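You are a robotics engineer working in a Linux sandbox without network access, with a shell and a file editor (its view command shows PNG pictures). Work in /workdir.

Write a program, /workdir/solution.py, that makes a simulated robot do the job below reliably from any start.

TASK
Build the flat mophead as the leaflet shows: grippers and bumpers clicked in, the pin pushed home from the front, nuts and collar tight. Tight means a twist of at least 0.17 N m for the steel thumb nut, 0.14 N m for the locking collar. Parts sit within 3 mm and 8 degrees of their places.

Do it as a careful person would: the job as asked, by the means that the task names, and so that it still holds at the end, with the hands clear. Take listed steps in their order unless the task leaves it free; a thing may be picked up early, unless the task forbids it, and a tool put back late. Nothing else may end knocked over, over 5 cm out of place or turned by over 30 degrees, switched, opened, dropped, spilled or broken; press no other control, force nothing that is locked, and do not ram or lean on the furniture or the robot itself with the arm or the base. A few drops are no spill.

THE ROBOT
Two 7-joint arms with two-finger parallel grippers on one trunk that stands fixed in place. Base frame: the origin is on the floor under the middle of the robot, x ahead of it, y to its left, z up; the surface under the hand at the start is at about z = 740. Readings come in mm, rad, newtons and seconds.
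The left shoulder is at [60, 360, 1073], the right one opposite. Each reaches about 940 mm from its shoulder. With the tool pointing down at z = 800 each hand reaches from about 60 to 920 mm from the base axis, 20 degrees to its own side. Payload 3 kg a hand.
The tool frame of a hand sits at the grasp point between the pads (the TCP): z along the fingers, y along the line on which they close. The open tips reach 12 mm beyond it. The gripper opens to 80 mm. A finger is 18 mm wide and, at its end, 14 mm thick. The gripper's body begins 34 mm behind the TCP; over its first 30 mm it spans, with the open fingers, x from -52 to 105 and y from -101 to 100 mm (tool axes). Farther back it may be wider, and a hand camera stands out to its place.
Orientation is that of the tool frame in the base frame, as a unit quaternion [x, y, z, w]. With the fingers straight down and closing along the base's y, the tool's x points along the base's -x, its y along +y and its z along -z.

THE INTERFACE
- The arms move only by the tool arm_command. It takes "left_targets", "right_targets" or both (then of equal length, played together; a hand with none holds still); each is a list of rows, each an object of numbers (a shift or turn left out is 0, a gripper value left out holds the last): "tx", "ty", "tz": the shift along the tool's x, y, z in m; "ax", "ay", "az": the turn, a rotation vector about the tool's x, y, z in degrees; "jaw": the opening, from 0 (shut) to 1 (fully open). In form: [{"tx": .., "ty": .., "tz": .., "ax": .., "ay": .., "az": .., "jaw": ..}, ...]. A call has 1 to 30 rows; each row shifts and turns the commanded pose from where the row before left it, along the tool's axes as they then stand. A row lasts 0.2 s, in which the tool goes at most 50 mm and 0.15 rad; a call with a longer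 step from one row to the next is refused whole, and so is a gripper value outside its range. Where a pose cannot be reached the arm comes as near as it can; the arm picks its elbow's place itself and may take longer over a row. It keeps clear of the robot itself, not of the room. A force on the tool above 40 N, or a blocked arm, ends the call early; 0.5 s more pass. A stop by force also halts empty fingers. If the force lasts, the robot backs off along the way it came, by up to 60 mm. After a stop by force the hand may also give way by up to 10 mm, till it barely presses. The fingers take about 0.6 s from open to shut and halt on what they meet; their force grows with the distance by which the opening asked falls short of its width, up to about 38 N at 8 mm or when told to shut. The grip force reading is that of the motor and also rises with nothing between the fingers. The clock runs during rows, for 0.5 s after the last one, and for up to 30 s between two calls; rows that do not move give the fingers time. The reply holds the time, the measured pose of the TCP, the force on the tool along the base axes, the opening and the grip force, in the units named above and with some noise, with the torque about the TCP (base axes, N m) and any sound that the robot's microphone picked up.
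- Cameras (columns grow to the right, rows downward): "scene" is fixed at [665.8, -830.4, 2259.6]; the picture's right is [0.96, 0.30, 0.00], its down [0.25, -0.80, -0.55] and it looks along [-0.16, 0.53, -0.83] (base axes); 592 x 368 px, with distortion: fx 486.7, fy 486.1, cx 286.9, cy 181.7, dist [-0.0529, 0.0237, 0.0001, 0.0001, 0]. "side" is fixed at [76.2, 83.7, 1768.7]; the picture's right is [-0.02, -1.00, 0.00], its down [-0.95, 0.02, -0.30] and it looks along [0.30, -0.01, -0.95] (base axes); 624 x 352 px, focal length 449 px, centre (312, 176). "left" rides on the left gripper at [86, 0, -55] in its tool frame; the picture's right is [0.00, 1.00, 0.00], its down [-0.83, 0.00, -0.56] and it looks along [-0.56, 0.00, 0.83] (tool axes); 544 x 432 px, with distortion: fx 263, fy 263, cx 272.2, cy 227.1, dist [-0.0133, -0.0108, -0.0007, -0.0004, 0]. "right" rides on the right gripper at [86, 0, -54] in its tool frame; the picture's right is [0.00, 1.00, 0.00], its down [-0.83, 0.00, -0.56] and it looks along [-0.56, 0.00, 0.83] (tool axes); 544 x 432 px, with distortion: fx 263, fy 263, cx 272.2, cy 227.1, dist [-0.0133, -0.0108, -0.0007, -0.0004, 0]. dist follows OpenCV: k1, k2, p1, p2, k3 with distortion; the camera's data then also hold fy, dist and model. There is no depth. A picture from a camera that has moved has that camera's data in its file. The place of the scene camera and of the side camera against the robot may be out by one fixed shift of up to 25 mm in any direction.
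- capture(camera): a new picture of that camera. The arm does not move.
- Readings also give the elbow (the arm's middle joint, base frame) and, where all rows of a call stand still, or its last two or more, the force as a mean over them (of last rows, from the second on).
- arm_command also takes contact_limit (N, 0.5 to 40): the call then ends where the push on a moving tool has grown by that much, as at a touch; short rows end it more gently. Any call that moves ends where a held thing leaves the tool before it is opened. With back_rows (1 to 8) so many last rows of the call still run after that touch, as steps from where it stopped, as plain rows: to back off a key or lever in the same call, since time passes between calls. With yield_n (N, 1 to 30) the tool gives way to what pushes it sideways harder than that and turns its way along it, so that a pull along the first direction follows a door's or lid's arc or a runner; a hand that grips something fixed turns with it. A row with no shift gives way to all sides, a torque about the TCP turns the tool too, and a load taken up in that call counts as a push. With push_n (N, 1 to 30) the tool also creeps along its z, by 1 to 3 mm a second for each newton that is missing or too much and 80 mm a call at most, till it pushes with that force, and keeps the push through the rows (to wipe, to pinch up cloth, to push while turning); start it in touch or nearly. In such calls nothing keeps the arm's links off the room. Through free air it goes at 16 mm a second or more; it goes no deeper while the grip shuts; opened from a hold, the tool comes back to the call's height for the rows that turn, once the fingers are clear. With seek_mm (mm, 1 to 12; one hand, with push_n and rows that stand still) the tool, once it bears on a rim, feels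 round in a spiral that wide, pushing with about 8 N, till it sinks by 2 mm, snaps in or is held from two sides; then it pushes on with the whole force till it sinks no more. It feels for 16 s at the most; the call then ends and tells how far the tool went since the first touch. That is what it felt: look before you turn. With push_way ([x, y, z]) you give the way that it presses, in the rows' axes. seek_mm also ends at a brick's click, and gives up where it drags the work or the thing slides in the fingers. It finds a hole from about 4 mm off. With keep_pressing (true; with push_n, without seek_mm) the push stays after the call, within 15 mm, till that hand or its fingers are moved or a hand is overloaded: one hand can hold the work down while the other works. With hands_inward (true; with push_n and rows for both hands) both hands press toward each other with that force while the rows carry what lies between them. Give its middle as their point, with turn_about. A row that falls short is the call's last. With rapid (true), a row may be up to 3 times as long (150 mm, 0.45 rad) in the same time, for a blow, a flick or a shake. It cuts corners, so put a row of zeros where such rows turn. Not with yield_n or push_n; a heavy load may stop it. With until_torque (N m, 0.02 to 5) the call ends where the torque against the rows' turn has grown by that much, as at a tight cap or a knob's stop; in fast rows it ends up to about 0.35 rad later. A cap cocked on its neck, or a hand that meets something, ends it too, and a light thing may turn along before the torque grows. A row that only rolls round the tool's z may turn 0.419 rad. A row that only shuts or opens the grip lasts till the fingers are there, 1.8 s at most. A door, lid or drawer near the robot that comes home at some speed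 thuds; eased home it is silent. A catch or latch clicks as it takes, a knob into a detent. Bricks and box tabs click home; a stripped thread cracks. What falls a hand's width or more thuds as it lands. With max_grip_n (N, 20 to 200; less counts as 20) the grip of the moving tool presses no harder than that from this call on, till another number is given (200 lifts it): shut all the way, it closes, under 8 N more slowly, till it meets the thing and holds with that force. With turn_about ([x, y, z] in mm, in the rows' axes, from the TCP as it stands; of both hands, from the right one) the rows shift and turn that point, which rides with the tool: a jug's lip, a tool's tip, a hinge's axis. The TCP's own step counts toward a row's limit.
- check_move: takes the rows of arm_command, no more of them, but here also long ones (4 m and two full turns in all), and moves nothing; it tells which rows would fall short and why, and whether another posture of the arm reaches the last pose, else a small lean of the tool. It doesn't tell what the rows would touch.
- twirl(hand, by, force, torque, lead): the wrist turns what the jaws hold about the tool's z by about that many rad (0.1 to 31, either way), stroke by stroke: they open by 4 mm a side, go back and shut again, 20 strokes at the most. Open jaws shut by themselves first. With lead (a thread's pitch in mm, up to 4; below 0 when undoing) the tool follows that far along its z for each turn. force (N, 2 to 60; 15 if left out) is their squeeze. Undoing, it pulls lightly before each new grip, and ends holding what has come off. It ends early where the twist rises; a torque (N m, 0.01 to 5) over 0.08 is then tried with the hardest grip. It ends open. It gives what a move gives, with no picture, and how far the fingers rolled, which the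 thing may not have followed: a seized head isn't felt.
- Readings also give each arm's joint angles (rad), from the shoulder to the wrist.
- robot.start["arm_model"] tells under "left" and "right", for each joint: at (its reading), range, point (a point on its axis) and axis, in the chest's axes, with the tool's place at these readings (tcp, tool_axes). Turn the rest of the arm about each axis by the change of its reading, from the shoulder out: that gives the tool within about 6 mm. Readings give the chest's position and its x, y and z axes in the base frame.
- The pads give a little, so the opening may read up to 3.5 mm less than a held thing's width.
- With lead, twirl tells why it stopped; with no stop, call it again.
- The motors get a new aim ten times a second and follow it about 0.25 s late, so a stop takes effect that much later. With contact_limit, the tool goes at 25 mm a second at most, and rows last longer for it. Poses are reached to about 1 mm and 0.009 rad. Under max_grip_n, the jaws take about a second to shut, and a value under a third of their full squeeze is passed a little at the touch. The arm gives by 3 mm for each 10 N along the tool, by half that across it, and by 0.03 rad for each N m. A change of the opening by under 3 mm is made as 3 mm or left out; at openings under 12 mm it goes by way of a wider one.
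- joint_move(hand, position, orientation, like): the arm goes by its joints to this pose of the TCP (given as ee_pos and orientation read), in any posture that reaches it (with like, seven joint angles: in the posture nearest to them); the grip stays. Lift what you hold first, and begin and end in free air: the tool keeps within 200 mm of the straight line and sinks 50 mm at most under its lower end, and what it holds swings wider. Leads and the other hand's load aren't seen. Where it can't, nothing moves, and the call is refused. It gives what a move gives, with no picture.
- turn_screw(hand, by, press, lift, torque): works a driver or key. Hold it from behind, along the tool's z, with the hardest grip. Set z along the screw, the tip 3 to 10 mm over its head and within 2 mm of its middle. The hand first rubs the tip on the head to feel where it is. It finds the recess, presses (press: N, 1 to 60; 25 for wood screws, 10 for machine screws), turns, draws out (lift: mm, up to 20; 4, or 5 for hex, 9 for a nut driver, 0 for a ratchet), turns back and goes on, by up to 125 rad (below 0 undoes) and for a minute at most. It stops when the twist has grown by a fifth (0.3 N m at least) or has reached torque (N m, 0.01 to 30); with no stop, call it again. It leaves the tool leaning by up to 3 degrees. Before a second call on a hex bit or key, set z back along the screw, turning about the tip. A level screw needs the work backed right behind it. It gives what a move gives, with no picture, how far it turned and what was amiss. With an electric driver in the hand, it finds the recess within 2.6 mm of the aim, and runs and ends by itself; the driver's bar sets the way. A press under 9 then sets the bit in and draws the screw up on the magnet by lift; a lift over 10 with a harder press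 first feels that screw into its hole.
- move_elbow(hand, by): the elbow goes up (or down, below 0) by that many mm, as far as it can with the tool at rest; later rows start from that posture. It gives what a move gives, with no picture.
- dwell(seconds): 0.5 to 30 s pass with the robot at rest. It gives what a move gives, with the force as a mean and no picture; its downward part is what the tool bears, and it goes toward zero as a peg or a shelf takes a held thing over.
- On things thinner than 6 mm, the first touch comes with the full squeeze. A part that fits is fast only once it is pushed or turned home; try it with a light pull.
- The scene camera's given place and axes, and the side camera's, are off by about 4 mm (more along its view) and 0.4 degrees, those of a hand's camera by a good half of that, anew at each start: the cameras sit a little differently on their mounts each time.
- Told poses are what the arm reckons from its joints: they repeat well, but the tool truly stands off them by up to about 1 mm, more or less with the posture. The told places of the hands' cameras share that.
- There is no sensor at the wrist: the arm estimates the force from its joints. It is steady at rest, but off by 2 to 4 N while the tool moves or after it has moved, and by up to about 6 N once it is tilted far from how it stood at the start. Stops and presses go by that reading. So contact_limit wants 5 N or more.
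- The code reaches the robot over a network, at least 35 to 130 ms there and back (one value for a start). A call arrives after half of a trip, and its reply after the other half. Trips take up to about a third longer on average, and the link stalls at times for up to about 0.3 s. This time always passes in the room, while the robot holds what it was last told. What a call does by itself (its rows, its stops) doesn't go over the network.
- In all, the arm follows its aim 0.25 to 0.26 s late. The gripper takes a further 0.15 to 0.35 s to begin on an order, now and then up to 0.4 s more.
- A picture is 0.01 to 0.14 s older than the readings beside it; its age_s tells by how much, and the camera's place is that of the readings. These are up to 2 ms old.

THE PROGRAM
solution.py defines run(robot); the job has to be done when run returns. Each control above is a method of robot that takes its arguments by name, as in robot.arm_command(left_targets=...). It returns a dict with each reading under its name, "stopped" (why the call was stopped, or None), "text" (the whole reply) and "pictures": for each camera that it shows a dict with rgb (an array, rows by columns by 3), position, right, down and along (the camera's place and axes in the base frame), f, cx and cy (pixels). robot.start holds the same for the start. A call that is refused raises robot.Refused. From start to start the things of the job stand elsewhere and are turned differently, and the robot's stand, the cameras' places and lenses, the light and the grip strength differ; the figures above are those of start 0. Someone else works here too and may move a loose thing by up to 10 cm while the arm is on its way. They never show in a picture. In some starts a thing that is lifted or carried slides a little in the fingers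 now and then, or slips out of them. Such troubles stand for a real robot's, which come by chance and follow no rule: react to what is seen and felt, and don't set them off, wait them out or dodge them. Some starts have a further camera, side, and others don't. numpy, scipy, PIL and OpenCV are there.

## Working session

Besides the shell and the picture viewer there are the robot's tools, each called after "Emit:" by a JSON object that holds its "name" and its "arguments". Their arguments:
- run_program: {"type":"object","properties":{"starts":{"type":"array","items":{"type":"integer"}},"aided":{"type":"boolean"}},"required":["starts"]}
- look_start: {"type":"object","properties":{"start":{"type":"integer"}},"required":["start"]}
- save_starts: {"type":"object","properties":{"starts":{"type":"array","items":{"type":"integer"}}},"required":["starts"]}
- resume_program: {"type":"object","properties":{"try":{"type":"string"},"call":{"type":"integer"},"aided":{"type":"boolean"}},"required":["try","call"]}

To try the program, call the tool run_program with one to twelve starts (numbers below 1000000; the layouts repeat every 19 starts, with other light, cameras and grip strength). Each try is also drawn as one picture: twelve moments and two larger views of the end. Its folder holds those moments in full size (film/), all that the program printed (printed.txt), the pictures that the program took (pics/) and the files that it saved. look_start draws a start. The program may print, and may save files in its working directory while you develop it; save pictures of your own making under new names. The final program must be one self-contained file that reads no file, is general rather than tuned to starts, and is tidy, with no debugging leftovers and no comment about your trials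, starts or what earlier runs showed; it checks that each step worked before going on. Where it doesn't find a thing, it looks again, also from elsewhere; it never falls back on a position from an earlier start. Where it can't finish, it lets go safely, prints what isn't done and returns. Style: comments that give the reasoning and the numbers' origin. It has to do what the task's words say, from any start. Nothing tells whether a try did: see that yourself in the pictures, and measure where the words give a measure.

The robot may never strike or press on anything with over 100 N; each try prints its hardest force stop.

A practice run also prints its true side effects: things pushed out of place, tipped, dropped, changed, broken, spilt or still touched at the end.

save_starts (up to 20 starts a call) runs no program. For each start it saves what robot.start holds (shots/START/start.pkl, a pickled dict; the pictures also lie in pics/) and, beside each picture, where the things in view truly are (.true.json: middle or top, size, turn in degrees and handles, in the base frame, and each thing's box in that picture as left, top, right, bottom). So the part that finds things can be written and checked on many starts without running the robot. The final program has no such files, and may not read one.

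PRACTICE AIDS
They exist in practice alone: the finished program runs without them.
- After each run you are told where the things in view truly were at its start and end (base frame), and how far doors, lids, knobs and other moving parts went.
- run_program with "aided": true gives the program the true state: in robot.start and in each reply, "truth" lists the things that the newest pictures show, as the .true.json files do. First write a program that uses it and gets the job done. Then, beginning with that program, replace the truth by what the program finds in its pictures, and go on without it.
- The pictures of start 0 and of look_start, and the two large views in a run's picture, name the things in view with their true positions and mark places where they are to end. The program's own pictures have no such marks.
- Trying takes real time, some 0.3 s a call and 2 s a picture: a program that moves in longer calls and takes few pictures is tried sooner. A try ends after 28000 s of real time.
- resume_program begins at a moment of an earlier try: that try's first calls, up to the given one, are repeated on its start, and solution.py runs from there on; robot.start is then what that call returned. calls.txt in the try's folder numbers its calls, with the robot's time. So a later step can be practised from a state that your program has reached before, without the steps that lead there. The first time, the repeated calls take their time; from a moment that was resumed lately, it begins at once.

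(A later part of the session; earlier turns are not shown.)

Emit:
{"name": "run_program", "arguments": {"starts": [67,68,69,70,71,72,73,76,90,95,109,114], "aided": true}}

```text
start 67: the program ran to its end; ended at 1241 s after 582 calls; force stops 0; side effects: none; picture: runs/036_start67/film.png
truly, at the start (base frame, mm): bare mop frame middle [585.0, 36.0, 766.0], turned -90.0 degrees; saddle clamp middle [456.0, 208.0, 748.0], turned -14.0 degrees; saddle clamp middle [448.0, -125.0, 748.0], turned -107.0 degrees; swivel fork middle [459.0, 294.0, 762.0], turned -70.0 degrees; pole socket middle [708.0, 46.0, 788.0], turned 76.0 degrees; pivot pin middle [478.0, 1.0, 748.0], turned -167.0 degrees; cloth gripper middle [593.0, 389.0, 747.0], turned 94.0 degrees; cloth gripper middle [528.0, 275.0, 747.0], turned 96.0 degrees; cloth gripper middle [668.0, 213.0, 747.0], turned 73.0 degrees; cloth gripper middle [622.0, 289.0, 747.0], turned 91.0 degrees; end bumper middle [782.0, 256.0, 748.0], turned -68.0 degrees; steel thumb nut middle [456.0, -257.0, 747.0], turned 144.0 degrees; end bumper middle [739.0, -207.0, 748.0], turned -90.0 degrees; steel thumb nut middle [540.0, -242.0, 747.0], turned 33.0 degrees; locking collar middle [696.0, -83.0, 751.0], turned -51.0 degrees; leaflet middle [909.0, -72.0, 873.0], turned -87.0 degrees
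truly, at the end (base frame, mm): bare mop frame middle [576.0, 35.0, 766.0], turned -90.0 degrees; saddle clamp middle [576.0, 85.0, 766.0], turned 90.0 degrees; saddle clamp middle [576.0, -17.0, 766.0], turned -90.0 degrees; swivel fork middle [577.0, 35.0, 772.0], turned -90.0 degrees; pole socket middle [577.0, 35.0, 816.0], turned 90.0 degrees; pivot pin middle [569.0, 35.0, 784.0], turned -91.0 degrees; cloth gripper middle [600.0, 159.0, 758.0], turned 94.0 degrees; cloth gripper middle [552.0, 159.0, 758.0], turned 113.0 degrees; cloth gripper middle [552.0, -89.0, 758.0], turned 58.0 degrees; cloth gripper middle [600.0, -89.0, 758.0], turned 91.0 degrees; end bumper middle [577.0, 211.0, 758.0], turned -90.0 degrees; steel thumb nut middle [576.0, 99.0, 781.0], turned 154.0 degrees; end bumper middle [576.0, -141.0, 758.0], turned -90.0 degrees; steel thumb nut middle [576.0, -29.0, 781.0], turned 47.0 degrees; locking collar middle [577.0, 35.0, 857.0], turned -51.0 degrees; socket stand middle [620.0, -280.0, 751.0], turned -90.0 degrees
[33] slide pin [-0.44  0.05  1.61] [-0.08 -3.99  0.39]
[253] slide clamp [ 0.06 -0.41  1.05] [ 0.06 -0.22  0.99]
[255] slide clamp [-0.18  0.35 -0.74] [-0.09 -3.82 -0.33]
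[263] slide clamp [-3.54 -0.14 -0.67] [-0.04 -0.06  0.26]
[272] slide clamp [ 1.07 -0.37 -0.88] [-0.08 -0.95 -0.15]
[279] Trouble: the clamp does not go in.
[511] slide pin [ 1.64  0.46 -0.86] [-0.03 -5.8  -0.05]
[582] The mophead is built.
[582] cpu 52 pics 123

start 68: the program ran to its end; ended at 1098 s after 498 calls; force stops 0; side effects: none; picture: runs/036_start68/film.png
truly, at the start (base frame, mm): bare mop frame middle [500.0, 8.0, 766.0], turned -86.0 degrees; saddle clamp middle [613.0, 186.0, 748.0], turned 28.0 degrees; saddle clamp middle [604.0, 83.0, 748.0], turned -60.0 degrees; swivel fork middle [551.0, 407.0, 762.0], turned 141.0 degrees; pole socket middle [658.0, -37.0, 788.0], turned -1.0 degrees; pivot pin middle [388.0, -49.0, 747.0], turned 113.0 degrees; cloth gripper middle [377.0, 309.0, 747.0], turned 91.0 degrees; cloth gripper middle [393.0, 174.0, 747.0], turned 121.0 degrees; cloth gripper middle [456.0, 340.0, 747.0], turned 116.0 degrees; cloth gripper middle [454.0, 268.0, 747.0], turned 112.0 degrees; end bumper middle [600.0, 313.0, 748.0], turned -91.0 degrees; steel thumb nut middle [400.0, -121.0, 747.0], turned 97.0 degrees; end bumper middle [625.0, -303.0, 748.0], turned -105.0 degrees; steel thumb nut middle [416.0, -343.0, 747.0], turned 142.0 degrees; locking collar middle [654.0, -103.0, 751.0], turned 97.0 degrees; pin rest middle [392.0, 10.0, 747.0], turned -90.0 degrees
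truly, at the end (base frame, mm): bare mop frame middle [493.0, 15.0, 766.0], turned -86.0 degrees; saddle clamp middle [489.0, 66.0, 766.0], turned 94.0 degrees; saddle clamp middle [496.0, -37.0, 766.0], turned -86.0 degrees; swivel fork middle [493.0, 15.0, 772.0], turned 94.0 degrees; pole socket middle [493.0, 16.0, 816.0], turned -86.0 degrees; pivot pin middle [486.0, 15.0, 784.0], turned -85.0 degrees; cloth gripper middle [478.0, -110.0, 758.0], turned 20.0 degrees; cloth gripper middle [526.0, -107.0, 758.0], turned 67.0 degrees; cloth gripper middle [460.0, 137.0, 758.0], turned 105.0 degrees; cloth gripper middle [508.0, 141.0, 758.0], turned 129.0 degrees; end bumper middle [480.0, 191.0, 758.0], turned -86.0 degrees; steel thumb nut middle [498.0, -49.0, 781.0], turned 95.0 degrees; end bumper middle [506.0, -160.0, 758.0], turned -86.0 degrees; steel thumb nut middle [488.0, 79.0, 781.0], turned 172.0 degrees; locking collar middle [493.0, 16.0, 857.0], turned 26.0 degrees; socket stand middle [520.0, -280.0, 751.0], turned -90.0 degrees
[426] slide pin [-1.63 -1.    1.64] [ 0.78  2.06 -0.46]
[428] slide pin [-0.6   0.32  0.6 ] [ 0.22  8.06 -0.23]
[498] The mophead is built.
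[498] cpu 46 pics 104

start 69: the program ran to its end; ended at 1088 s after 498 calls; force stops 0; side effects: none; picture: runs/036_start69/film.png
truly, at the start (base frame, mm): bare mop frame middle [522.0, -10.0, 766.0], turned -91.0 degrees; saddle clamp middle [464.0, 411.0, 748.0], turned -77.0 degrees; saddle clamp middle [354.0, 135.0, 748.0], turned 90.0 degrees; swivel fork middle [414.0, 125.0, 762.0], turned -112.0 degrees; pole socket middle [334.0, -74.0, 788.0], turned -136.0 degrees; pivot pin middle [403.0, -10.0, 751.0], turned -88.0 degrees; cloth gripper middle [370.0, 208.0, 747.0], turned 110.0 degrees; cloth gripper middle [394.0, 276.0, 747.0], turned 51.0 degrees; cloth gripper middle [625.0, 252.0, 747.0], turned 82.0 degrees; cloth gripper middle [516.0, 325.0, 747.0], turned 96.0 degrees; end bumper middle [679.0, 327.0, 748.0], turned 3.0 degrees; steel thumb nut middle [336.0, -171.0, 747.0], turned 88.0 degrees; end bumper middle [697.0, -272.0, 748.0], turned -97.0 degrees; steel thumb nut middle [461.0, -345.0, 747.0], turned 22.0 degrees; locking collar middle [626.0, -65.0, 751.0], turned 104.0 degrees; socket stand middle [520.0, -280.0, 751.0], turned -90.0 degrees
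truly, at the end (base frame, mm): bare mop frame middle [513.0, -9.0, 766.0], turned -90.0 degrees; saddle clamp middle [513.0, -60.0, 766.0], turned -90.0 degrees; saddle clamp middle [513.0, 42.0, 766.0], turned 90.0 degrees; swivel fork middle [513.0, -9.0, 772.0], turned -90.0 degrees; pole socket middle [513.0, -9.0, 816.0], turned -90.0 degrees; pivot pin middle [506.0, -10.0, 784.0], turned -91.0 degrees; cloth gripper middle [488.0, -133.0, 758.0], turned 51.0 degrees; cloth gripper middle [536.0, -133.0, 758.0], turned 67.0 degrees; cloth gripper middle [489.0, 115.0, 758.0], turned 126.0 degrees; cloth gripper middle [537.0, 115.0, 758.0], turned 96.0 degrees; end bumper middle [513.0, 167.0, 758.0], turned 90.0 degrees; steel thumb nut middle [513.0, 55.0, 781.0], turned -156.0 degrees; end bumper middle [512.0, -185.0, 758.0], turned -90.0 degrees; steel thumb nut middle [512.0, -73.0, 781.0], turned 47.0 degrees; locking collar middle [513.0, -9.0, 857.0], turned -1.0 degrees; socket stand middle [520.0, -280.0, 751.0], turned -90.0 degrees
[498] The mophead is built.
[498] cpu 50 pics 105

start 70: the program ran to its end; ended at 1152 s after 540 calls; force stops 0; side effects: none; picture: runs/036_start70/film.png
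truly, at the start (base frame, mm): bare mop frame middle [599.0, -12.0, 766.0], turned -94.0 degrees; saddle clamp middle [479.0, 151.0, 748.0], turned 82.0 degrees; saddle clamp middle [652.0, -389.0, 748.0], turned -151.0 degrees; swivel fork middle [714.0, 72.0, 762.0], turned 112.0 degrees; pole socket middle [475.0, -314.0, 788.0], turned 11.0 degrees; pivot pin middle [506.0, -44.0, 747.0], turned -6.0 degrees; cloth gripper middle [546.0, 386.0, 747.0], turned 81.0 degrees; cloth gripper middle [577.0, 217.0, 747.0], turned 70.0 degrees; cloth gripper middle [473.0, 321.0, 747.0], turned 123.0 degrees; cloth gripper middle [602.0, 343.0, 747.0], turned 98.0 degrees; end bumper middle [699.0, 290.0, 748.0], turned -125.0 degrees; steel thumb nut middle [503.0, -142.0, 747.0], turned -110.0 degrees; end bumper middle [798.0, -262.0, 748.0], turned -74.0 degrees; steel thumb nut middle [545.0, -342.0, 747.0], turned 113.0 degrees; locking collar middle [702.0, -100.0, 751.0], turned 52.0 degrees; socket stand middle [620.0, -280.0, 751.0], turned -90.0 degrees
truly, at the end (base frame, mm): bare mop frame middle [603.0, -13.0, 766.0], turned -93.0 degrees; saddle clamp middle [607.0, 38.0, 766.0], turned 86.0 degrees; saddle clamp middle [600.0, -64.0, 766.0], turned -94.0 degrees; swivel fork middle [604.0, -13.0, 772.0], turned 87.0 degrees; pole socket middle [604.0, -13.0, 816.0], turned 87.0 degrees; pivot pin middle [596.0, -12.0, 784.0], turned -94.0 degrees; cloth gripper middle [572.0, -135.0, 758.0], turned 77.0 degrees; cloth gripper middle [635.0, 109.0, 758.0], turned 82.0 degrees; cloth gripper middle [620.0, -138.0, 758.0], turned 126.0 degrees; cloth gripper middle [587.0, 112.0, 758.0], turned 97.0 degrees; end bumper middle [614.0, 163.0, 758.0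], turned -92.0 degrees; steel thumb nut middle [599.0, -77.0, 781.0], turned -101.0 degrees; end bumper middle [593.0, -189.0, 758.0], turned -94.0 degrees; steel thumb nut middle [607.0, 51.0, 781.0], turned 59.0 degrees; locking collar middle [604.0, -13.0, 857.0], turned 109.0 degrees; socket stand middle [620.0, -280.0, 751.0], turned -90.0 degrees
[209] Trouble: the clamp is not where it was.
[443] slide pin [-2.15 -0.04  1.42] [-0.02 -1.98  0.11]
[540] The mophead is built.
[540] cpu 49 pics 114

start 71: the program ran to its end; ended at 1209 s after 579 calls; force stops 0; side effects: none; picture: runs/036_start71/film.png
truly, at the start (base frame, mm): bare mop frame middle [653.0, 64.0, 766.0], turned -95.0 degrees; saddle clamp middle [788.0, 124.0, 748.0], turned 84.0 degrees; saddle clamp middle [802.0, -324.0, 748.0], turned -104.0 degrees; swivel fork middle [793.0, 206.0, 762.0], turned -145.0 degrees; pole socket middle [588.0, -181.0, 761.0], turned 93.0 degrees; pivot pin middle [543.0, -46.0, 751.0], turned -89.0 degrees; cloth gripper middle [548.0, 393.0, 747.0], turned 105.0 degrees; cloth gripper middle [542.0, 260.0, 747.0], turned 105.0 degrees; cloth gripper middle [701.0, 422.0, 747.0], turned 99.0 degrees; cloth gripper middle [621.0, 304.0, 747.0], turned 75.0 degrees; end bumper middle [807.0, 331.0, 748.0], turned -83.0 degrees; steel thumb nut middle [543.0, -184.0, 747.0], turned 113.0 degrees; end bumper middle [838.0, -216.0, 748.0], turned -90.0 degrees; steel thumb nut middle [629.0, -289.0, 747.0], turned 60.0 degrees; locking collar middle [801.0, -15.0, 751.0], turned -170.0 degrees; pin rest middle [543.0, -46.0, 747.0], turned -89.0 degrees
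truly, at the end (base frame, mm): bare mop frame middle [652.0, 66.0, 766.0], turned -95.0 degrees; saddle clamp middle [657.0, 117.0, 766.0], turned 85.0 degrees; saddle clamp middle [648.0, 15.0, 766.0], turned -96.0 degrees; swivel fork middle [653.0, 65.0, 772.0], turned 85.0 degrees; pole socket middle [653.0, 65.0, 816.0], turned -95.0 degrees; pivot pin middle [645.0, 66.0, 784.0], turned -96.0 degrees; cloth gripper middle [640.0, 191.0, 758.0], turned 98.0 degrees; cloth gripper middle [688.0, 187.0, 758.0], turned 114.0 degrees; cloth gripper middle [664.0, -60.0, 758.0], turned 94.0 degrees; cloth gripper middle [617.0, -56.0, 758.0], turned 114.0 degrees; end bumper middle [669.0, 241.0, 758.0], turned -96.0 degrees; steel thumb nut middle [658.0, 129.0, 781.0], turned 115.0 degrees; end bumper middle [636.0, -110.0, 758.0], turned -96.0 degrees; steel thumb nut middle [646.0, 2.0, 781.0], turned 81.0 degrees; locking collar middle [653.0, 65.0, 857.0], turned -130.0 degrees; socket stand middle [673.0, -196.0, 751.0], turned -75.0 degrees
[318] Trouble: the part was not found, or no hand can get at it.
[357] slide socket [1.12 0.1  0.06] [ 0.07 -1.98  0.08]
[579] The mophead is built.
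[579] cpu 63 pics 128

start 72: the program ran to its end; ended at 1175 s after 540 calls; force stops 0; side effects: none; picture: runs/036_start72/film.png
truly, at the start (base frame, mm): bare mop frame middle [649.0, 88.0, 766.0], turned -95.0 degrees; saddle clamp middle [726.0, 422.0, 748.0], turned -155.0 degrees; saddle clamp middle [579.0, -151.0, 748.0], turned -9.0 degrees; swivel fork middle [516.0, -24.0, 762.0], turned -60.0 degrees; pole socket middle [811.0, -142.0, 788.0], turned -15.0 degrees; pivot pin middle [511.0, 131.0, 751.0], turned -124.0 degrees; cloth gripper middle [705.0, 326.0, 747.0], turned -88.0 degrees; cloth gripper middle [520.0, 335.0, 747.0], turned 15.0 degrees; cloth gripper middle [615.0, 383.0, 747.0], turned 101.0 degrees; cloth gripper middle [749.0, 260.0, 747.0], turned 79.0 degrees; end bumper middle [802.0, 347.0, 748.0], turned -72.0 degrees; steel thumb nut middle [682.0, -144.0, 747.0], turned 55.0 degrees; end bumper middle [759.0, -265.0, 748.0], turned -96.0 degrees; steel thumb nut middle [553.0, -282.0, 747.0], turned -2.0 degrees; locking collar middle [754.0, -55.0, 751.0], turned 55.0 degrees; socket stand middle [670.0, -230.0, 751.0], turned -90.0 degrees
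truly, at the end (base frame, mm): bare mop frame middle [639.0, 86.0, 766.0], turned -95.0 degrees; saddle clamp middle [634.0, 34.0, 766.0], turned -95.0 degrees; saddle clamp middle [644.0, 138.0, 766.0], turned 85.0 degrees; swivel fork middle [640.0, 86.0, 772.0], turned -95.0 degrees; pole socket middle [640.0, 86.0, 816.0], turned 85.0 degrees; pivot pin middle [632.0, 87.0, 784.0], turned -99.0 degrees; cloth gripper middle [605.0, -35.0, 758.0], turned -93.0 degrees; cloth gripper middle [625.0, 212.0, 758.0], turned 9.0 degrees; cloth gripper middle [673.0, 208.0, 758.0], turned 96.0 degrees; cloth gripper middle [653.0, -39.0, 758.0], turned 61.0 degrees; end bumper middle [653.0, 262.0, 758.0], turned -95.0 degrees; steel thumb nut middle [634.0, 23.0, 781.0], turned 63.0 degrees; end bumper middle [625.0, -89.0, 758.0], turned -94.0 degrees; steel thumb nut middle [644.0, 150.0, 781.0], turned 7.0 degrees; locking collar middle [640.0, 86.0, 857.0], turned 65.0 degrees; pin rest middle [510.0, 131.0, 747.0], turned -124.0 degrees
[210] slide clamp [-0.16 -0.12  2.28] [-0.12 -0.11  0.31]
[404] Trouble: the pin has slipped from the fingers.
[540] The mophead is built.
[540] cpu 49 pics 115

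start 73: the program ran to its end; ended at 1118 s after 510 calls; force stops 1, the hardest at 40 N; side effects: none; picture: runs/036_start73/film.png
truly, at the start (base frame, mm): bare mop frame middle [624.0, 92.0, 766.0], turned -80.0 degrees; saddle clamp middle [793.0, 446.0, 748.0], turned 168.0 degrees; saddle clamp middle [480.0, -82.0, 748.0], turned 22.0 degrees; swivel fork middle [755.0, 150.0, 762.0], turned 76.0 degrees; pole socket middle [720.0, -343.0, 788.0], turned -102.0 degrees; pivot pin middle [477.0, 70.0, 748.0], turned -45.0 degrees; cloth gripper middle [477.0, 311.0, 747.0], turned 73.0 degrees; cloth gripper middle [466.0, 230.0, 747.0], turned 91.0 degrees; cloth gripper middle [530.0, 399.0, 747.0], turned 103.0 degrees; cloth gripper middle [607.0, 360.0, 747.0], turned 117.0 degrees; end bumper middle [697.0, 359.0, 748.0], turned -84.0 degrees; steel thumb nut middle [548.0, -224.0, 747.0], turned 75.0 degrees; end bumper middle [743.0, -223.0, 748.0], turned -47.0 degrees; steel thumb nut middle [568.0, -341.0, 747.0], turned 38.0 degrees; locking collar middle [758.0, -1.0, 751.0], turned 84.0 degrees; pin rest middle [493.0, 101.0, 747.0], turned -90.0 degrees
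truly, at the end (base frame, mm): bare mop frame middle [624.0, 88.0, 766.0], turned -81.0 degrees; saddle clamp middle [617.0, 140.0, 766.0], turned 99.0 degrees; saddle clamp middle [632.0, 38.0, 766.0], turned -81.0 degrees; swivel fork middle [624.0, 88.0, 772.0], turned 99.0 degrees; pole socket middle [624.0, 88.0, 816.0], turned -81.0 degrees; pivot pin middle [617.0, 87.0, 784.0], turned -82.0 degrees; cloth gripper middle [667.0, -31.0, 758.0], turned 76.0 degrees; cloth gripper middle [629.0, 214.0, 757.0], turned 115.0 degrees; cloth gripper middle [581.0, 207.0, 758.0], turned 112.0 degrees; cloth gripper middle [619.0, -38.0, 757.0], turned 110.0 degrees; end bumper middle [597.0, 262.0, 758.0], turned -81.0 degrees; steel thumb nut middle [614.0, 151.0, 781.0], turned 126.0 degrees; end bumper middle [651.0, -86.0, 758.0], turned -81.0 degrees; steel thumb nut middle [634.0, 25.0, 781.0], turned 74.0 degrees; locking collar middle [624.0, 88.0, 857.0], turned 33.0 degrees; socket stand middle [620.0, -230.0, 751.0], turned -90.0 degrees
[465] slide collar [-0.28 -0.1   0.6 ] [-0.03 -1.53 -0.  ]
[510] The mophead is built.
[510] cpu 40 pics 104

start 76: the program ran to its end; ended at 1058 s after 510 calls; force stops 1, the hardest at 40 N; side effects: none; picture: runs/036_start76/film.png
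truly, at the start (base frame, mm): bare mop frame middle [453.0, 61.0, 766.0], turned -91.0 degrees; saddle clamp middle [315.0, 389.0, 748.0], turned 39.0 degrees; saddle clamp middle [305.0, 249.0, 748.0], turned 17.0 degrees; swivel fork middle [318.0, 138.0, 762.0], turned -41.0 degrees; pole socket middle [361.0, -133.0, 788.0], turned 131.0 degrees; pivot pin middle [331.0, -73.0, 747.0], turned 109.0 degrees; cloth gripper middle [394.0, 444.0, 747.0], turned 74.0 degrees; cloth gripper middle [376.0, 315.0, 747.0], turned 101.0 degrees; cloth gripper middle [312.0, 329.0, 747.0], turned -178.0 degrees; cloth gripper middle [458.0, 347.0, 747.0], turned 117.0 degrees; end bumper middle [553.0, 332.0, 748.0], turned 123.0 degrees; steel thumb nut middle [402.0, -190.0, 747.0], turned 62.0 degrees; end bumper middle [586.0, -251.0, 748.0], turned -95.0 degrees; steel thumb nut middle [468.0, -308.0, 747.0], turned -82.0 degrees; locking collar middle [545.0, -37.0, 751.0], turned 72.0 degrees; leaflet middle [743.0, 25.0, 873.0], turned -90.0 degrees
truly, at the end (base frame, mm): bare mop frame middle [452.0, 62.0, 766.0], turned -90.0 degrees; saddle clamp middle [453.0, 113.0, 766.0], turned 89.0 degrees; saddle clamp middle [452.0, 11.0, 766.0], turned -90.0 degrees; swivel fork middle [453.0, 62.0, 772.0], turned -90.0 degrees; pole socket middle [452.0, 62.0, 816.0], turned 90.0 degrees; pivot pin middle [445.0, 62.0, 784.0], turned -91.0 degrees; cloth gripper middle [429.0, 186.0, 758.0], turned 58.0 degrees; cloth gripper middle [427.0, -62.0, 758.0], turned 26.0 degrees; cloth gripper middle [475.0, -62.0, 758.0], turned 93.0 degrees; cloth gripper middle [477.0, 186.0, 758.0], turned 114.0 degrees; end bumper middle [454.0, 238.0, 758.0], turned 90.0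 degrees; steel thumb nut middle [453.0, 126.0, 781.0], turned -31.0 degrees; end bumper middle [451.0, -114.0, 758.0], turned 90.0 degrees; steel thumb nut middle [452.0, -2.0, 781.0], turned -55.0 degrees; locking collar middle [452.0, 62.0, 857.0], turned 116.0 degrees; socket stand middle [470.0, -230.0, 751.0], turned -90.0 degrees
[318] Trouble: a collar is no longer where it was.
[510] The mophead is built.
[510] cpu 53 pics 113

start 90: the program ran to its end; ended at 1182 s after 560 calls; force stops 0; side effects: none; picture: runs/036_start90/film.png
truly, at the start (base frame, mm): bare mop frame middle [653.0, 64.0, 766.0], turned -95.0 degrees; saddle clamp middle [788.0, 124.0, 748.0], turned 84.0 degrees; saddle clamp middle [802.0, -324.0, 748.0], turned -104.0 degrees; swivel fork middle [793.0, 206.0, 762.0], turned -145.0 degrees; pole socket middle [588.0, -181.0, 761.0], turned 93.0 degrees; pivot pin middle [543.0, -46.0, 751.0], turned -89.0 degrees; cloth gripper middle [548.0, 393.0, 747.0], turned 105.0 degrees; cloth gripper middle [542.0, 260.0, 747.0], turned 105.0 degrees; cloth gripper middle [701.0, 422.0, 747.0], turned 99.0 degrees; cloth gripper middle [621.0, 304.0, 747.0], turned 75.0 degrees; end bumper middle [807.0, 331.0, 748.0], turned -83.0 degrees; steel thumb nut middle [543.0, -184.0, 747.0], turned 113.0 degrees; end bumper middle [838.0, -216.0, 748.0], turned -90.0 degrees; steel thumb nut middle [629.0, -289.0, 747.0], turned 60.0 degrees; locking collar middle [801.0, -15.0, 751.0], turned -170.0 degrees; socket stand middle [673.0, -196.0, 751.0], turned -75.0 degrees
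truly, at the end (base frame, mm): bare mop frame middle [652.0, 60.0, 766.0], turned -95.0 degrees; saddle clamp middle [657.0, 112.0, 766.0], turned 85.0 degrees; saddle clamp middle [647.0, 9.0, 766.0], turned -96.0 degrees; swivel fork middle [653.0, 60.0, 772.0], turned 85.0 degrees; pole socket middle [653.0, 60.0, 816.0], turned -95.0 degrees; pivot pin middle [645.0, 60.0, 784.0], turned -96.0 degrees; cloth gripper middle [640.0, 186.0, 758.0], turned 99.0 degrees; cloth gripper middle [688.0, 181.0, 758.0], turned 111.0 degrees; cloth gripper middle [617.0, -61.0, 758.0], turned 94.0 degrees; cloth gripper middle [665.0, -66.0, 758.0], turned 71.0 degrees; end bumper middle [669.0, 235.0, 758.0], turned -96.0 degrees; steel thumb nut middle [646.0, -4.0, 781.0], turned 120.0 degrees; end bumper middle [636.0, -115.0, 758.0], turned -95.0 degrees; steel thumb nut middle [658.0, 124.0, 781.0], turned 82.0 degrees; locking collar middle [653.0, 60.0, 857.0], turned -129.0 degrees; socket stand middle [673.0, -196.0, 751.0], turned -75.0 degrees
[560] The mophead is built.
[560] cpu 56 pics 121

start 95: the program ran to its end; ended at 1062 s after 490 calls; force stops 2, the hardest at 40 N; side effects: none; picture: runs/036_start95/film.png
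truly, at the start (base frame, mm): bare mop frame middle [453.0, 61.0, 766.0], turned -91.0 degrees; saddle clamp middle [315.0, 389.0, 748.0], turned 39.0 degrees; saddle clamp middle [305.0, 249.0, 748.0], turned 17.0 degrees; swivel fork middle [318.0, 138.0, 762.0], turned -41.0 degrees; pole socket middle [361.0, -133.0, 788.0], turned 131.0 degrees; pivot pin middle [331.0, -73.0, 747.0], turned 109.0 degrees; cloth gripper middle [394.0, 444.0, 747.0], turned 74.0 degrees; cloth gripper middle [376.0, 315.0, 747.0], turned 101.0 degrees; cloth gripper middle [312.0, 329.0, 747.0], turned -178.0 degrees; cloth gripper middle [458.0, 347.0, 747.0], turned 117.0 degrees; end bumper middle [553.0, 332.0, 748.0], turned 123.0 degrees; steel thumb nut middle [402.0, -190.0, 747.0], turned 62.0 degrees; end bumper middle [586.0, -251.0, 748.0], turned -95.0 degrees; steel thumb nut middle [468.0, -308.0, 747.0], turned -82.0 degrees; locking collar middle [545.0, -37.0, 751.0], turned 72.0 degrees; leaflet middle [743.0, 25.0, 873.0], turned -90.0 degrees
truly, at the end (base frame, mm): bare mop frame middle [451.0, 58.0, 766.0], turned -90.0 degrees; saddle clamp middle [451.0, 109.0, 766.0], turned 90.0 degrees; saddle clamp middle [452.0, 6.0, 766.0], turned -90.0 degrees; swivel fork middle [451.0, 58.0, 772.0], turned -90.0 degrees; pole socket middle [451.0, 58.0, 816.0], turned 90.0 degrees; pivot pin middle [444.0, 58.0, 784.0], turned -88.0 degrees; cloth gripper middle [426.0, 182.0, 758.0], turned 59.0 degrees; cloth gripper middle [427.0, -66.0, 758.0], turned 27.0 degrees; cloth gripper middle [475.0, -66.0, 758.0], turned 93.0 degrees; cloth gripper middle [474.0, 182.0, 758.0], turned 117.0 degrees; end bumper middle [450.0, 234.0, 758.0], turned 90.0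 degrees; steel thumb nut middle [451.0, 122.0, 781.0], turned -31.0 degrees; end bumper middle [452.0, -118.0, 758.0], turned 90.0 degrees; steel thumb nut middle [451.0, -6.0, 781.0], turned -84.0 degrees; locking collar middle [451.0, 58.0, 857.0], turned 28.0 degrees; socket stand middle [470.0, -230.0, 751.0], turned -90.0 degrees
[407] slide pin [ 0.6   1.07 -0.6 ] [-0.23  0.05  0.11]
[490] The mophead is built.
[490] cpu 50 pics 104

start 109: the program ran to its end; ended at 1167 s after 573 calls; force stops 0; side effects: none; picture: runs/036_start109/film.png
truly, at the start (base frame, mm): bare mop frame middle [653.0, 64.0, 766.0], turned -95.0 degrees; saddle clamp middle [788.0, 124.0, 748.0], turned 84.0 degrees; saddle clamp middle [802.0, -324.0, 748.0], turned -104.0 degrees; swivel fork middle [793.0, 206.0, 762.0], turned -145.0 degrees; pole socket middle [588.0, -181.0, 761.0], turned 93.0 degrees; pivot pin middle [543.0, -46.0, 751.0], turned -89.0 degrees; cloth gripper middle [548.0, 393.0, 747.0], turned 105.0 degrees; cloth gripper middle [542.0, 260.0, 747.0], turned 105.0 degrees; cloth gripper middle [701.0, 422.0, 747.0], turned 99.0 degrees; cloth gripper middle [621.0, 304.0, 747.0], turned 75.0 degrees; end bumper middle [807.0, 331.0, 748.0], turned -82.0 degrees; steel thumb nut middle [543.0, -184.0, 747.0], turned 113.0 degrees; end bumper middle [838.0, -216.0, 748.0], turned -90.0 degrees; steel thumb nut middle [630.0, -289.0, 747.0], turned 60.0 degrees; locking collar middle [801.0, -15.0, 751.0], turned -169.0 degrees; socket stand middle [673.0, -195.0, 751.0], turned -75.0 degrees
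truly, at the end (base frame, mm): bare mop frame middle [654.0, 61.0, 766.0], turned -96.0 degrees; saddle clamp middle [659.0, 112.0, 766.0], turned 84.0 degrees; saddle clamp middle [648.0, 11.0, 766.0], turned -96.0 degrees; swivel fork middle [654.0, 61.0, 772.0], turned 84.0 degrees; pole socket middle [654.0, 61.0, 816.0], turned -96.0 degrees; pivot pin middle [646.0, 61.0, 784.0], turned -95.0 degrees; cloth gripper middle [642.0, 187.0, 758.0], turned 98.0 degrees; cloth gripper middle [690.0, 182.0, 758.0], turned 110.0 degrees; cloth gripper middle [665.0, -65.0, 758.0], turned 94.0 degrees; cloth gripper middle [617.0, -60.0, 758.0], turned 70.0 degrees; end bumper middle [671.0, 236.0, 758.0], turned -95.0 degrees; steel thumb nut middle [660.0, 125.0, 781.0], turned 119.0 degrees; end bumper middle [636.0, -114.0, 758.0], turned -96.0 degrees; steel thumb nut middle [647.0, -2.0, 781.0], turned 83.0 degrees; locking collar middle [654.0, 61.0, 857.0], turned -130.0 degrees; socket stand middle [673.0, -195.0, 751.0], turned -75.0 degrees
[211] slide clamp [-0.47  0.01  1.57] [0.09 1.22 0.03]
[317] Trouble: the part was not found, or no hand can get at it.
[573] The mophead is built.
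[573] cpu 66 pics 129

start 114: the program ran to its end; ended at 1077 s after 495 calls; force stops 1, the hardest at 40 N; side effects: none; picture: runs/036_start114/film.png
truly, at the start (base frame, mm): bare mop frame middle [453.0, 61.0, 766.0], turned -91.0 degrees; saddle clamp middle [315.0, 389.0, 748.0], turned 39.0 degrees; saddle clamp middle [305.0, 249.0, 748.0], turned 17.0 degrees; swivel fork middle [318.0, 138.0, 762.0], turned -41.0 degrees; pole socket middle [361.0, -133.0, 788.0], turned 131.0 degrees; pivot pin middle [331.0, -73.0, 747.0], turned 109.0 degrees; cloth gripper middle [394.0, 444.0, 747.0], turned 74.0 degrees; cloth gripper middle [376.0, 315.0, 747.0], turned 101.0 degrees; cloth gripper middle [312.0, 329.0, 747.0], turned -178.0 degrees; cloth gripper middle [458.0, 347.0, 747.0], turned 117.0 degrees; end bumper middle [553.0, 332.0, 748.0], turned 123.0 degrees; steel thumb nut middle [402.0, -190.0, 747.0], turned 62.0 degrees; end bumper middle [586.0, -251.0, 748.0], turned -95.0 degrees; steel thumb nut middle [468.0, -308.0, 747.0], turned -82.0 degrees; locking collar middle [545.0, -37.0, 751.0], turned 72.0 degrees; leaflet middle [743.0, 25.0, 873.0], turned -90.0 degrees
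truly, at the end (base frame, mm): bare mop frame middle [456.0, 63.0, 766.0], turned -91.0 degrees; saddle clamp middle [457.0, 114.0, 766.0], turned 89.0 degrees; saddle clamp middle [456.0, 11.0, 766.0], turned -91.0 degrees; swivel fork middle [457.0, 63.0, 772.0], turned -91.0 degrees; pole socket middle [457.0, 63.0, 816.0], turned 89.0 degrees; pivot pin middle [449.0, 63.0, 784.0], turned -90.0 degrees; cloth gripper middle [434.0, 187.0, 758.0], turned 59.0 degrees; cloth gripper middle [431.0, -61.0, 758.0], turned 25.0 degrees; cloth gripper middle [479.0, -61.0, 758.0], turned 92.0 degrees; cloth gripper middle [482.0, 187.0, 758.0], turned 116.0 degrees; end bumper middle [459.0, 239.0, 758.0], turned 89.0 degrees; steel thumb nut middle [457.0, 127.0, 781.0], turned -33.0 degrees; end bumper middle [454.0, -113.0, 758.0], turned 89.0 degrees; steel thumb nut middle [455.0, -1.0, 781.0], turned -56.0 degrees; locking collar middle [457.0, 63.0, 857.0], turned 12.0 degrees; socket stand middle [470.0, -230.0, 751.0], turned -90.0 degrees
[495] The mophead is built.
[495] cpu 50 pics 105
```

```bash
cd /workdir; grep -h -E "(insert_pin|push_pin_home|check_pin).*heard" runs/03*/log.txt | cut -c1-200 | head; python3 dev/lg.py 36/67 246 280 '' 200 | grep -v "refit_frame" | cut -c1-150
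```

```text
[442 t906]   travel<insert_pin R J  (402.0, -40.8, 903.5; yaw 58.0, lean 41.0) F[-0.5 -0.7 -0.3] Mz0.34 w0.0 g24.5 heard: thud | stopped (right hand): the held thing left the tool; the commanded pose 
246 FIT refit clamp (455.6 207.3 740.2 -14.2 0.0) 0.93 n 141 d [ 0.04 -0.03 0.19 0 0 0.05]
246 FIT refit clamp (455.7 207.3 740.2 165.8 0.0) 0.76 n 141 d [-0.14 0.03 0.22 0 0 0.06]
247 take L 2 (469.1 204.1 785.2 165.7 0.5) F[-2. 2.6 2.5] w40.3
248 take L 8 {cl: 8} (469.3 203.8 754.9 165.9 0.2) F[-1. 1.5 1.8] w40.3
249 grip L 1 (469.3 203.7 755.0 165.9 0.1) F[-0.9 1.7 1.8] w28.6
250 FIT grip clamp (455.2 206.7 740.0 -14.5 0.0) 0.88 n 131 d [-0.29 -0.65 -0.04 0 0 -0.25]
250 FIT sight_load held (469.1 203.1 755.3 165.8 0.5) 0.92 n 158 d [ 0.2 -0.01 -0.3 -0.15 0.43 0 ]
251 grip L 2 (469.1 203.4 781.1 165.9 0.1) F[-0.7 1.6 -0.3] w28.6
252 try_routes L J (584.2 101.8 851.1 -90.1 0.2) F[-1.6 2.9 0.4] w28.3
253 FIT sight_load held (583.9 101.6 850.1 -91.1 0.6) 0.51 n 161 d [ 0.06 -0.41 1.05 0.06 -0.22 0.99]
253 FIT sight_load held (583.7 103.1 848.9 -91.3 3.2) 0.40 n 160 d [-1.53 -0.14 1.24 0.28 -2.68 0.19]
253 FIT sight_load held (584.1 100.2 851.5 -91.7 2.2) 0.49 n 160 d [ 1.63 0.24 -1.37 0.39 2.78 0.57]
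253 FIT sight_load held (584.1 101.1 845.9 -90.9 0.6) 0.42 n 149 d [-0.45 0.25 1.19 0.32 1.08 -0.23]
253 FIT sight_load held (583.8 97.6 850.9 -91.1 2.4) 0.49 n 134 d [-3.96 -0.01 2.24 0.06 -1.84 -0.04]
253 FIT sight_load held (584.1 99.7 848.8 -91.3 5.5) 0.43 n 145 d [-2.03 0.28 1.19 0.33 1.01 0.16]
253 FIT sight_load held (584.1 101.4 850.9 -91.1 4.5) 0.49 n 163 d [-0.3 0.28 -0.71 -0.13 1.08 0.02]
253 FIT sight_load held (583.7 103.1 848.9 -91.3 3.2) 0.40 n 160 d [-1.53 -0.14 1.24 0.28 -2.68 0.19]
253 FIT sight_load held (584.1 100.2 851.5 -91.7 2.2) 0.49 n 160 d [ 1.63 0.24 -1.37 0.39 2.78 0.57]
253 FIT sight_load held (584.1 101.1 845.9 -90.9 0.6) 0.42 n 149 d [-0.45 0.25 1.19 0.32 1.08 -0.23]
253 FIT sight_load held (583.8 97.6 850.9 -91.1 2.4) 0.49 n 134 d [-3.96 -0.01 2.24 0.06 -1.84 -0.04]
253 FIT sight_load held (584.1 99.7 848.8 -91.3 5.5) 0.43 n 145 d [-2.03 0.28 1.19 0.33 1.01 0.16]
253 FIT sight_load held (584.1 101.4 850.9 -91.1 4.5) 0.49 n 163 d [-0.3 0.28 -0.71 -0.13 1.08 0.02]
253 PRINT slide clamp [ 0.06 -0.41 1.05] [ 0.06 -0.22 0.99]
254 mount L 2 (585.2 100.5 817.0 -88.2 0.5) F[-0.8 2.5 1.7] w28.3
255 FIT sight_load held (585.6 99.0 816.4 -88.3 0.7) 0.47 n 155 d [-1.12 0.31 0.91 -0.03 0.44 -0.06]
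255 FIT sight_load held (585.4 100.6 815.8 -88.2 1.3) 0.33 n 158 d [-1.32 -0.16 0.58 0.04 -1.85 -0.01]
255 FIT sight_load held (585.6 98.2 818.5 -88.2 2.4) 0.50 n 151 d [ 2.3 -0.02 -2.19 -0.03 1.73 -0.08]
255 FIT sight_load held (585.4 100.4 813.7 -88.3 0.4) 0.32 n 154 d [ 1.39 -0.14 -0.35 0.06 -0.72 0 ]
255 FIT sight_load held (585.6 98.5 818.9 -88.2 1.4) 0.45 n 161 d [-0.41 -0.03 0.42 -0.05 0.79 -0.05]
255 FIT sight_load held (585.6 98.0 815.2 -88.2 6.3) 0.46 n 140 d [-1.04 0 1.07 -0.03 0.73 -0.03]
255 FIT sight_load held (585.6 99.9 818.0 -88.0 3.7) 0.61 n 161 d [ 0.8 0.05 -1.71 -0.07 0.74 -0.27]
255 FIT sight_load held (585.5 100.7 816.5 -87.9 3.4) 0.35 n 159 d [-2.08 -0.13 1.44 -0.07 0.29 -0.06]
255 FIT sight_load held (585.8 96.2 818.6 -87.8 4.3) 0.56 n 133 d [-0.77 0.02 -0.33 0.06 -0.59 -0.17]
255 FIT sight_load held (585.6 99.7 815.8 -87.8 2.5) 0.37 n 156 d [-0.04 -0.01 -0.81 0.01 1.26 -0.13]
255 FIT sight_load held (585.7 96.4 818.7 -87.8 4.2) 0.57 n 134 d [-3.56 -0.04 2.49 0.07 -0.54 -0.18]
255 FIT sight_load held (585.7 99.1 817.4 -87.9 0.5) 0.41 n 159 d [-0.83 -0.01 0.61 0.03 -1.12 -0.11]
255 FIT sight_load held (585.6 100.1 818.7 -88.0 6.4) 0.53 n 165 d [ 0.1 -0.03 -0.74 -0.02 2.27 0.02]
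255 PRINT slide clamp [-0.18 0.35 -0.74] [-0.09 -3.82 -0.33]
256 lower L 3 (585.1 99.3 811.5 -88.7 3.8) F[-0.2 0 5.8] w28.3
257 lower L 29 {cl: 5} (585.0 98.7 810.7 -88.7 3.8) F[-0.1 -1.3 2.5] w28.3 STOP3 touch
258 lower L 8 {push_n: 8} (584.7 98.9 810.4 -88.7 3.5) F[ 0.6 -2.4 7.5] w28.3
259 lower L 1 (584.4 99.0 810.0 -88.8 3.8) F[ 1.6 -2.5 3.5] w28.3
260 lower L 8 {push_n: 8 seek_mm: 4} (582.1 98.5 805.7 -89.9 4.0) F[-2.6 1.7 3.9] w28.3 went: [-2.6 -0.6 0.1] | STOP8 it sank and bears again or is he
261 mount L 3 {cl: 10} (584.1 98.7 816.4 -89.9 3.9) F[-0.6 2.3 -0.7] w28.3
262 mount L 2 (584.3 100.3 815.9 -88.9 3.9) F[-0.9 2.2 0.3] w28.3
263 FIT sight_load held (584.3 99.8 815.6 -89.0 4.2) 0.45 n 162 d [-0.31 -0.09 0.32 -0.11 0.39 0.09]
263 FIT sight_load held (584.2 100.2 814.5 -89.1 5.7) 0.36 n 159 d [-2.74 -0.04 1.15 -0.08 1.45 0.11]
263 FIT sight_load held (583.7 95.3 815.2 -89.0 4.9) 0.49 n 132 d [-1.56 -0.62 0.09 0.04 0.61 0.09]
263 FIT sight_load held (584.3 100.0 813.1 -89.0 5.6) 0.31 n 155 d [-0.04 0.03 -0.47 0.09 1.32 0.05]
263 FIT sight_load held (584.3 96.5 816.4 -89.1 3.8) 0.56 n 133 d [-3.23 -0.04 1.99 0.07 -0.44 0.18]
263 FIT sight_load held (583.8 95.7 815.8 -89.2 10.4) 0.48 n 131 d [-0.86 -0.49 0.5 -0.06 1.58 0.02]
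263 FIT sight_load held (584.2 98.3 817.9 -89.4 0.2) 0.41 n 144 d [ 1.73 -0.03 -1.58 -0.08 0.98 0.22]
263 FIT sight_load held (584.3 98.1 815.7 -89.3 1.8) 0.33 n 146 d [-1.5 0.07 0.77 0.04 -1.98 0.17]
263 FIT sight_load held (584.3 99.9 820.0 -89.2 4.6) 0.44 n 175 d [ 6.63 0.09 -3.36 0.08 0.78 0.11]
263 FIT sight_load held (584.2 99.8 815.6 -89.4 4.2) 0.46 n 162 d [ 3.18 -0.04 -2. 0.1 0.35 0.29]
263 FIT sight_load held (584.3 104.9 824.9 -88.8 7.7) 0.38 n 228 d [ 8.92 0.1 -4.94 -0.04 3.92 -0.38]
263 FIT sight_load held (583.8 95.7 815.8 -89.2 10.4) 0.48 n 131 d [-0.86 -0.49 0.5 -0.06 1.58 0.02]
263 FIT sight_load held (584.2 98.3 817.9 -89.4 0.2) 0.41 n 144 d [ 1.73 -0.03 -1.58 -0.08 0.98 0.22]
263 PRINT slide clamp [-3.54 -0.14 -0.67] [-0.04 -0.06 0.26]
264 lower L 3 (583.6 101.6 813.1 -88.5 3.8) F[ 0.8 -2. 8.4] w28.3
265 lower L 2 (583.6 101.6 812.8 -88.6 3.4) F[-0.3 -5.5 15.1] w28.3
266 lower L 30 {cl: 5} (583.8 101.4 813.1 -88.6 3.5) F[-0.2 2.1 1.8] w28.3 STOP3 touch
267 lower L 8 {push_n: 8} (584.2 100.0 812.0 -88.7 3.3) F[-1.1 -0.8 8. ] w28.3
268 lower L 1 (584.1 100.2 812.2 -88.7 3.0) F[-1.5 -1.2 3.3] w28.3
269 lower L 8 {push_n: 8 seek_mm: 4} (582.3 99.1 805.6 -88.6 3.4) F[-1.7 1.6 3.2] w28.3 went: [-1.9 -1.2 -6.7] | STOP8 it sank and bears again or is h
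270 mount L 3 {cl: 10} (582.1 98.8 815.7 -88.6 3.5) F[-1.4 2.5 -2.2] w28.3
271 mount L 2 (583.1 104.7 815.7 -88.7 4.1) F[-0.9 1. -0.5] w28.3
272 FIT sight_load held (582.3 105.2 816.6 -88.5 3.0) 0.53 n 141 d [ 1.07 -0.37 -0.88 -0.08 -0.95 -0.15]
272 FIT sight_load held (582.3 107.1 815.3 -88.4 0.4) 0.40 n 162 d [-1.17 -0.03 1.34 -0.08 -2.86 -0.18]
272 FIT sight_load held (582.4 103.0 816.2 -88.4 1.8) 0.33 n 139 d [ 0.77 -0.03 0.29 0.12 -1.25 -0.14]
272 FIT sight_load held (582.3 105.9 813.9 -88.9 2.5) 0.44 n 158 d [ 0.5 -0.03 -0.28 0.04 -0.5 0.34]
272 FIT sight_load held (582.2 105.2 819.5 -88.5 3.6) 0.32 n 154 d [ 0.1 -0.1 0.05 0.04 0.6 0 ]
272 FIT sight_load held (582.2 107.8 819.9 -88.8 11.7) 0.44 n 177 d [ 3.03 -0.09 -2.91 -0.14 3.64 0.24]
272 FIT sight_load held (582.1 107.2 818.4 -88.6 1.1) 0.53 n 175 d [ 1.87 -0.15 -1.88 0.14 3.1 0.02]
272 FIT sight_load held (582.3 107.1 815.3 -88.4 0.4) 0.40 n 162 d [-1.17 -0.03 1.34 -0.08 -2.86 -0.18]
272 FIT sight_load held (582.4 103.0 816.2 -88.4 1.8) 0.33 n 139 d [ 0.77 -0.03 0.29 0.12 -1.25 -0.14]
272 FIT sight_load held (582.3 105.9 813.9 -88.9 2.5) 0.44 n 158 d [ 0.5 -0.03 -0.28 0.04 -0.5 0.34]
272 FIT sight_load held (582.2 105.2 819.5 -88.5 3.6) 0.32 n 154 d [ 0.1 -0.1 0.05 0.04 0.6 0 ]
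272 FIT sight_load held (582.2 107.8 819.9 -88.8 11.7) 0.44 n 177 d [ 3.03 -0.09 -2.91 -0.14 3.64 0.24]
272 FIT sight_load held (582.1 107.2 818.4 -88.6 1.1) 0.53 n 175 d [ 1.87 -0.15 -1.88 0.14 3.1 0.02]
272 PRINT slide clamp [ 1.07 -0.37 -0.88] [-0.08 -0.95 -0.15]
273 lower L 3 (584.1 101.0 813.0 -88.1 4.6) F[0.3 1.6 8. ] w28.3
274 lower L 2 (583.8 100.3 812.2 -88.8 4.6) F[ 1.1 -2.7 15.6] w28.3
275 lower L 30 {cl: 5} (583.9 99.6 812.1 -89.0 4.4) F[1. 3.1 1.8] w28.3 STOP3 touch
276 lower L 8 {push_n: 8} (584.4 98.7 810.7 -89.0 4.1) F[0 1.5 7.1] w28.3
277 lower L 1 (584.4 98.6 810.8 -89.0 4.1) F[0.3 1.6 2.8] w28.3
278 lower L 8 {push_n: 8 seek_mm: 4} (581.7 98.6 805.8 -88.8 5.1) F[0.1 0.8 3. ] w28.3 went: [-2.8 0.0 -5.1] | STOP8 it sank and bears again or is hel
279 mount L 3 {cl: 10} (581.2 98.7 814.4 -88.8 5.1) F[-0.9 1.5 0 ] w28.3
279 PRINT Trouble: the clamp does not go in.
280 stand_clear L 8 {cl: 15} (581.4 98.4 849.4 -88.8 5.1) F[ 0.4 2.3 -1.3] w28.3
```

```bash
cd /workdir && cp -r src keep/src_036 && ls src dev keep && wc -l src/*.py && cat dev/final.sh dev/mk.sh
```

```text
dev:
ba.py
base0.py
base1.py
build.sh
crop.py
debug.py
ed.py
f8.pkl
final.sh
fix8.pkl
lg.py
lib.py
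mk.sh
mkfix.py
mont.py
plot.py
see.py
st.py
t1.py
t2.py
t3.py
t4.py
t5.py
t6.py
t7.py
t8.py
t9.py
truth.py
u1.py
u2.py
u3.py
u4.py
u5.py
u6.py
u7.py
u8.py
vis.py
w1.py
w2.py
w3.py
w4.py
w5.py
w6.py
w7.py
w8.py
x1.py

keep:
src_032
src_033
src_036

src:
a_geo.py
b_vis.py
c_find.py
d_arm.py
e_bench.py
f_plan.py
g_job.py
  315 src/a_geo.py
  227 src/b_vis.py
  193 src/c_find.py
  203 src/d_arm.py
  159 src/e_bench.py
  211 src/f_plan.py
  474 src/g_job.py
 1782 total
#!/bin/bash
cd /workdir; cat src/[a-g]_*.py > solution.py; python3 -m py_compile solution.py
#!/bin/bash
# development build: sources + hooks (+ extra python lines given as arguments)
cd /workdir; cat src/[a-g]_*.py dev/debug.py > solution.py; for l in "$@"; do echo "$l" >> solution.py; done; python3 -m py_compile solution.py
```

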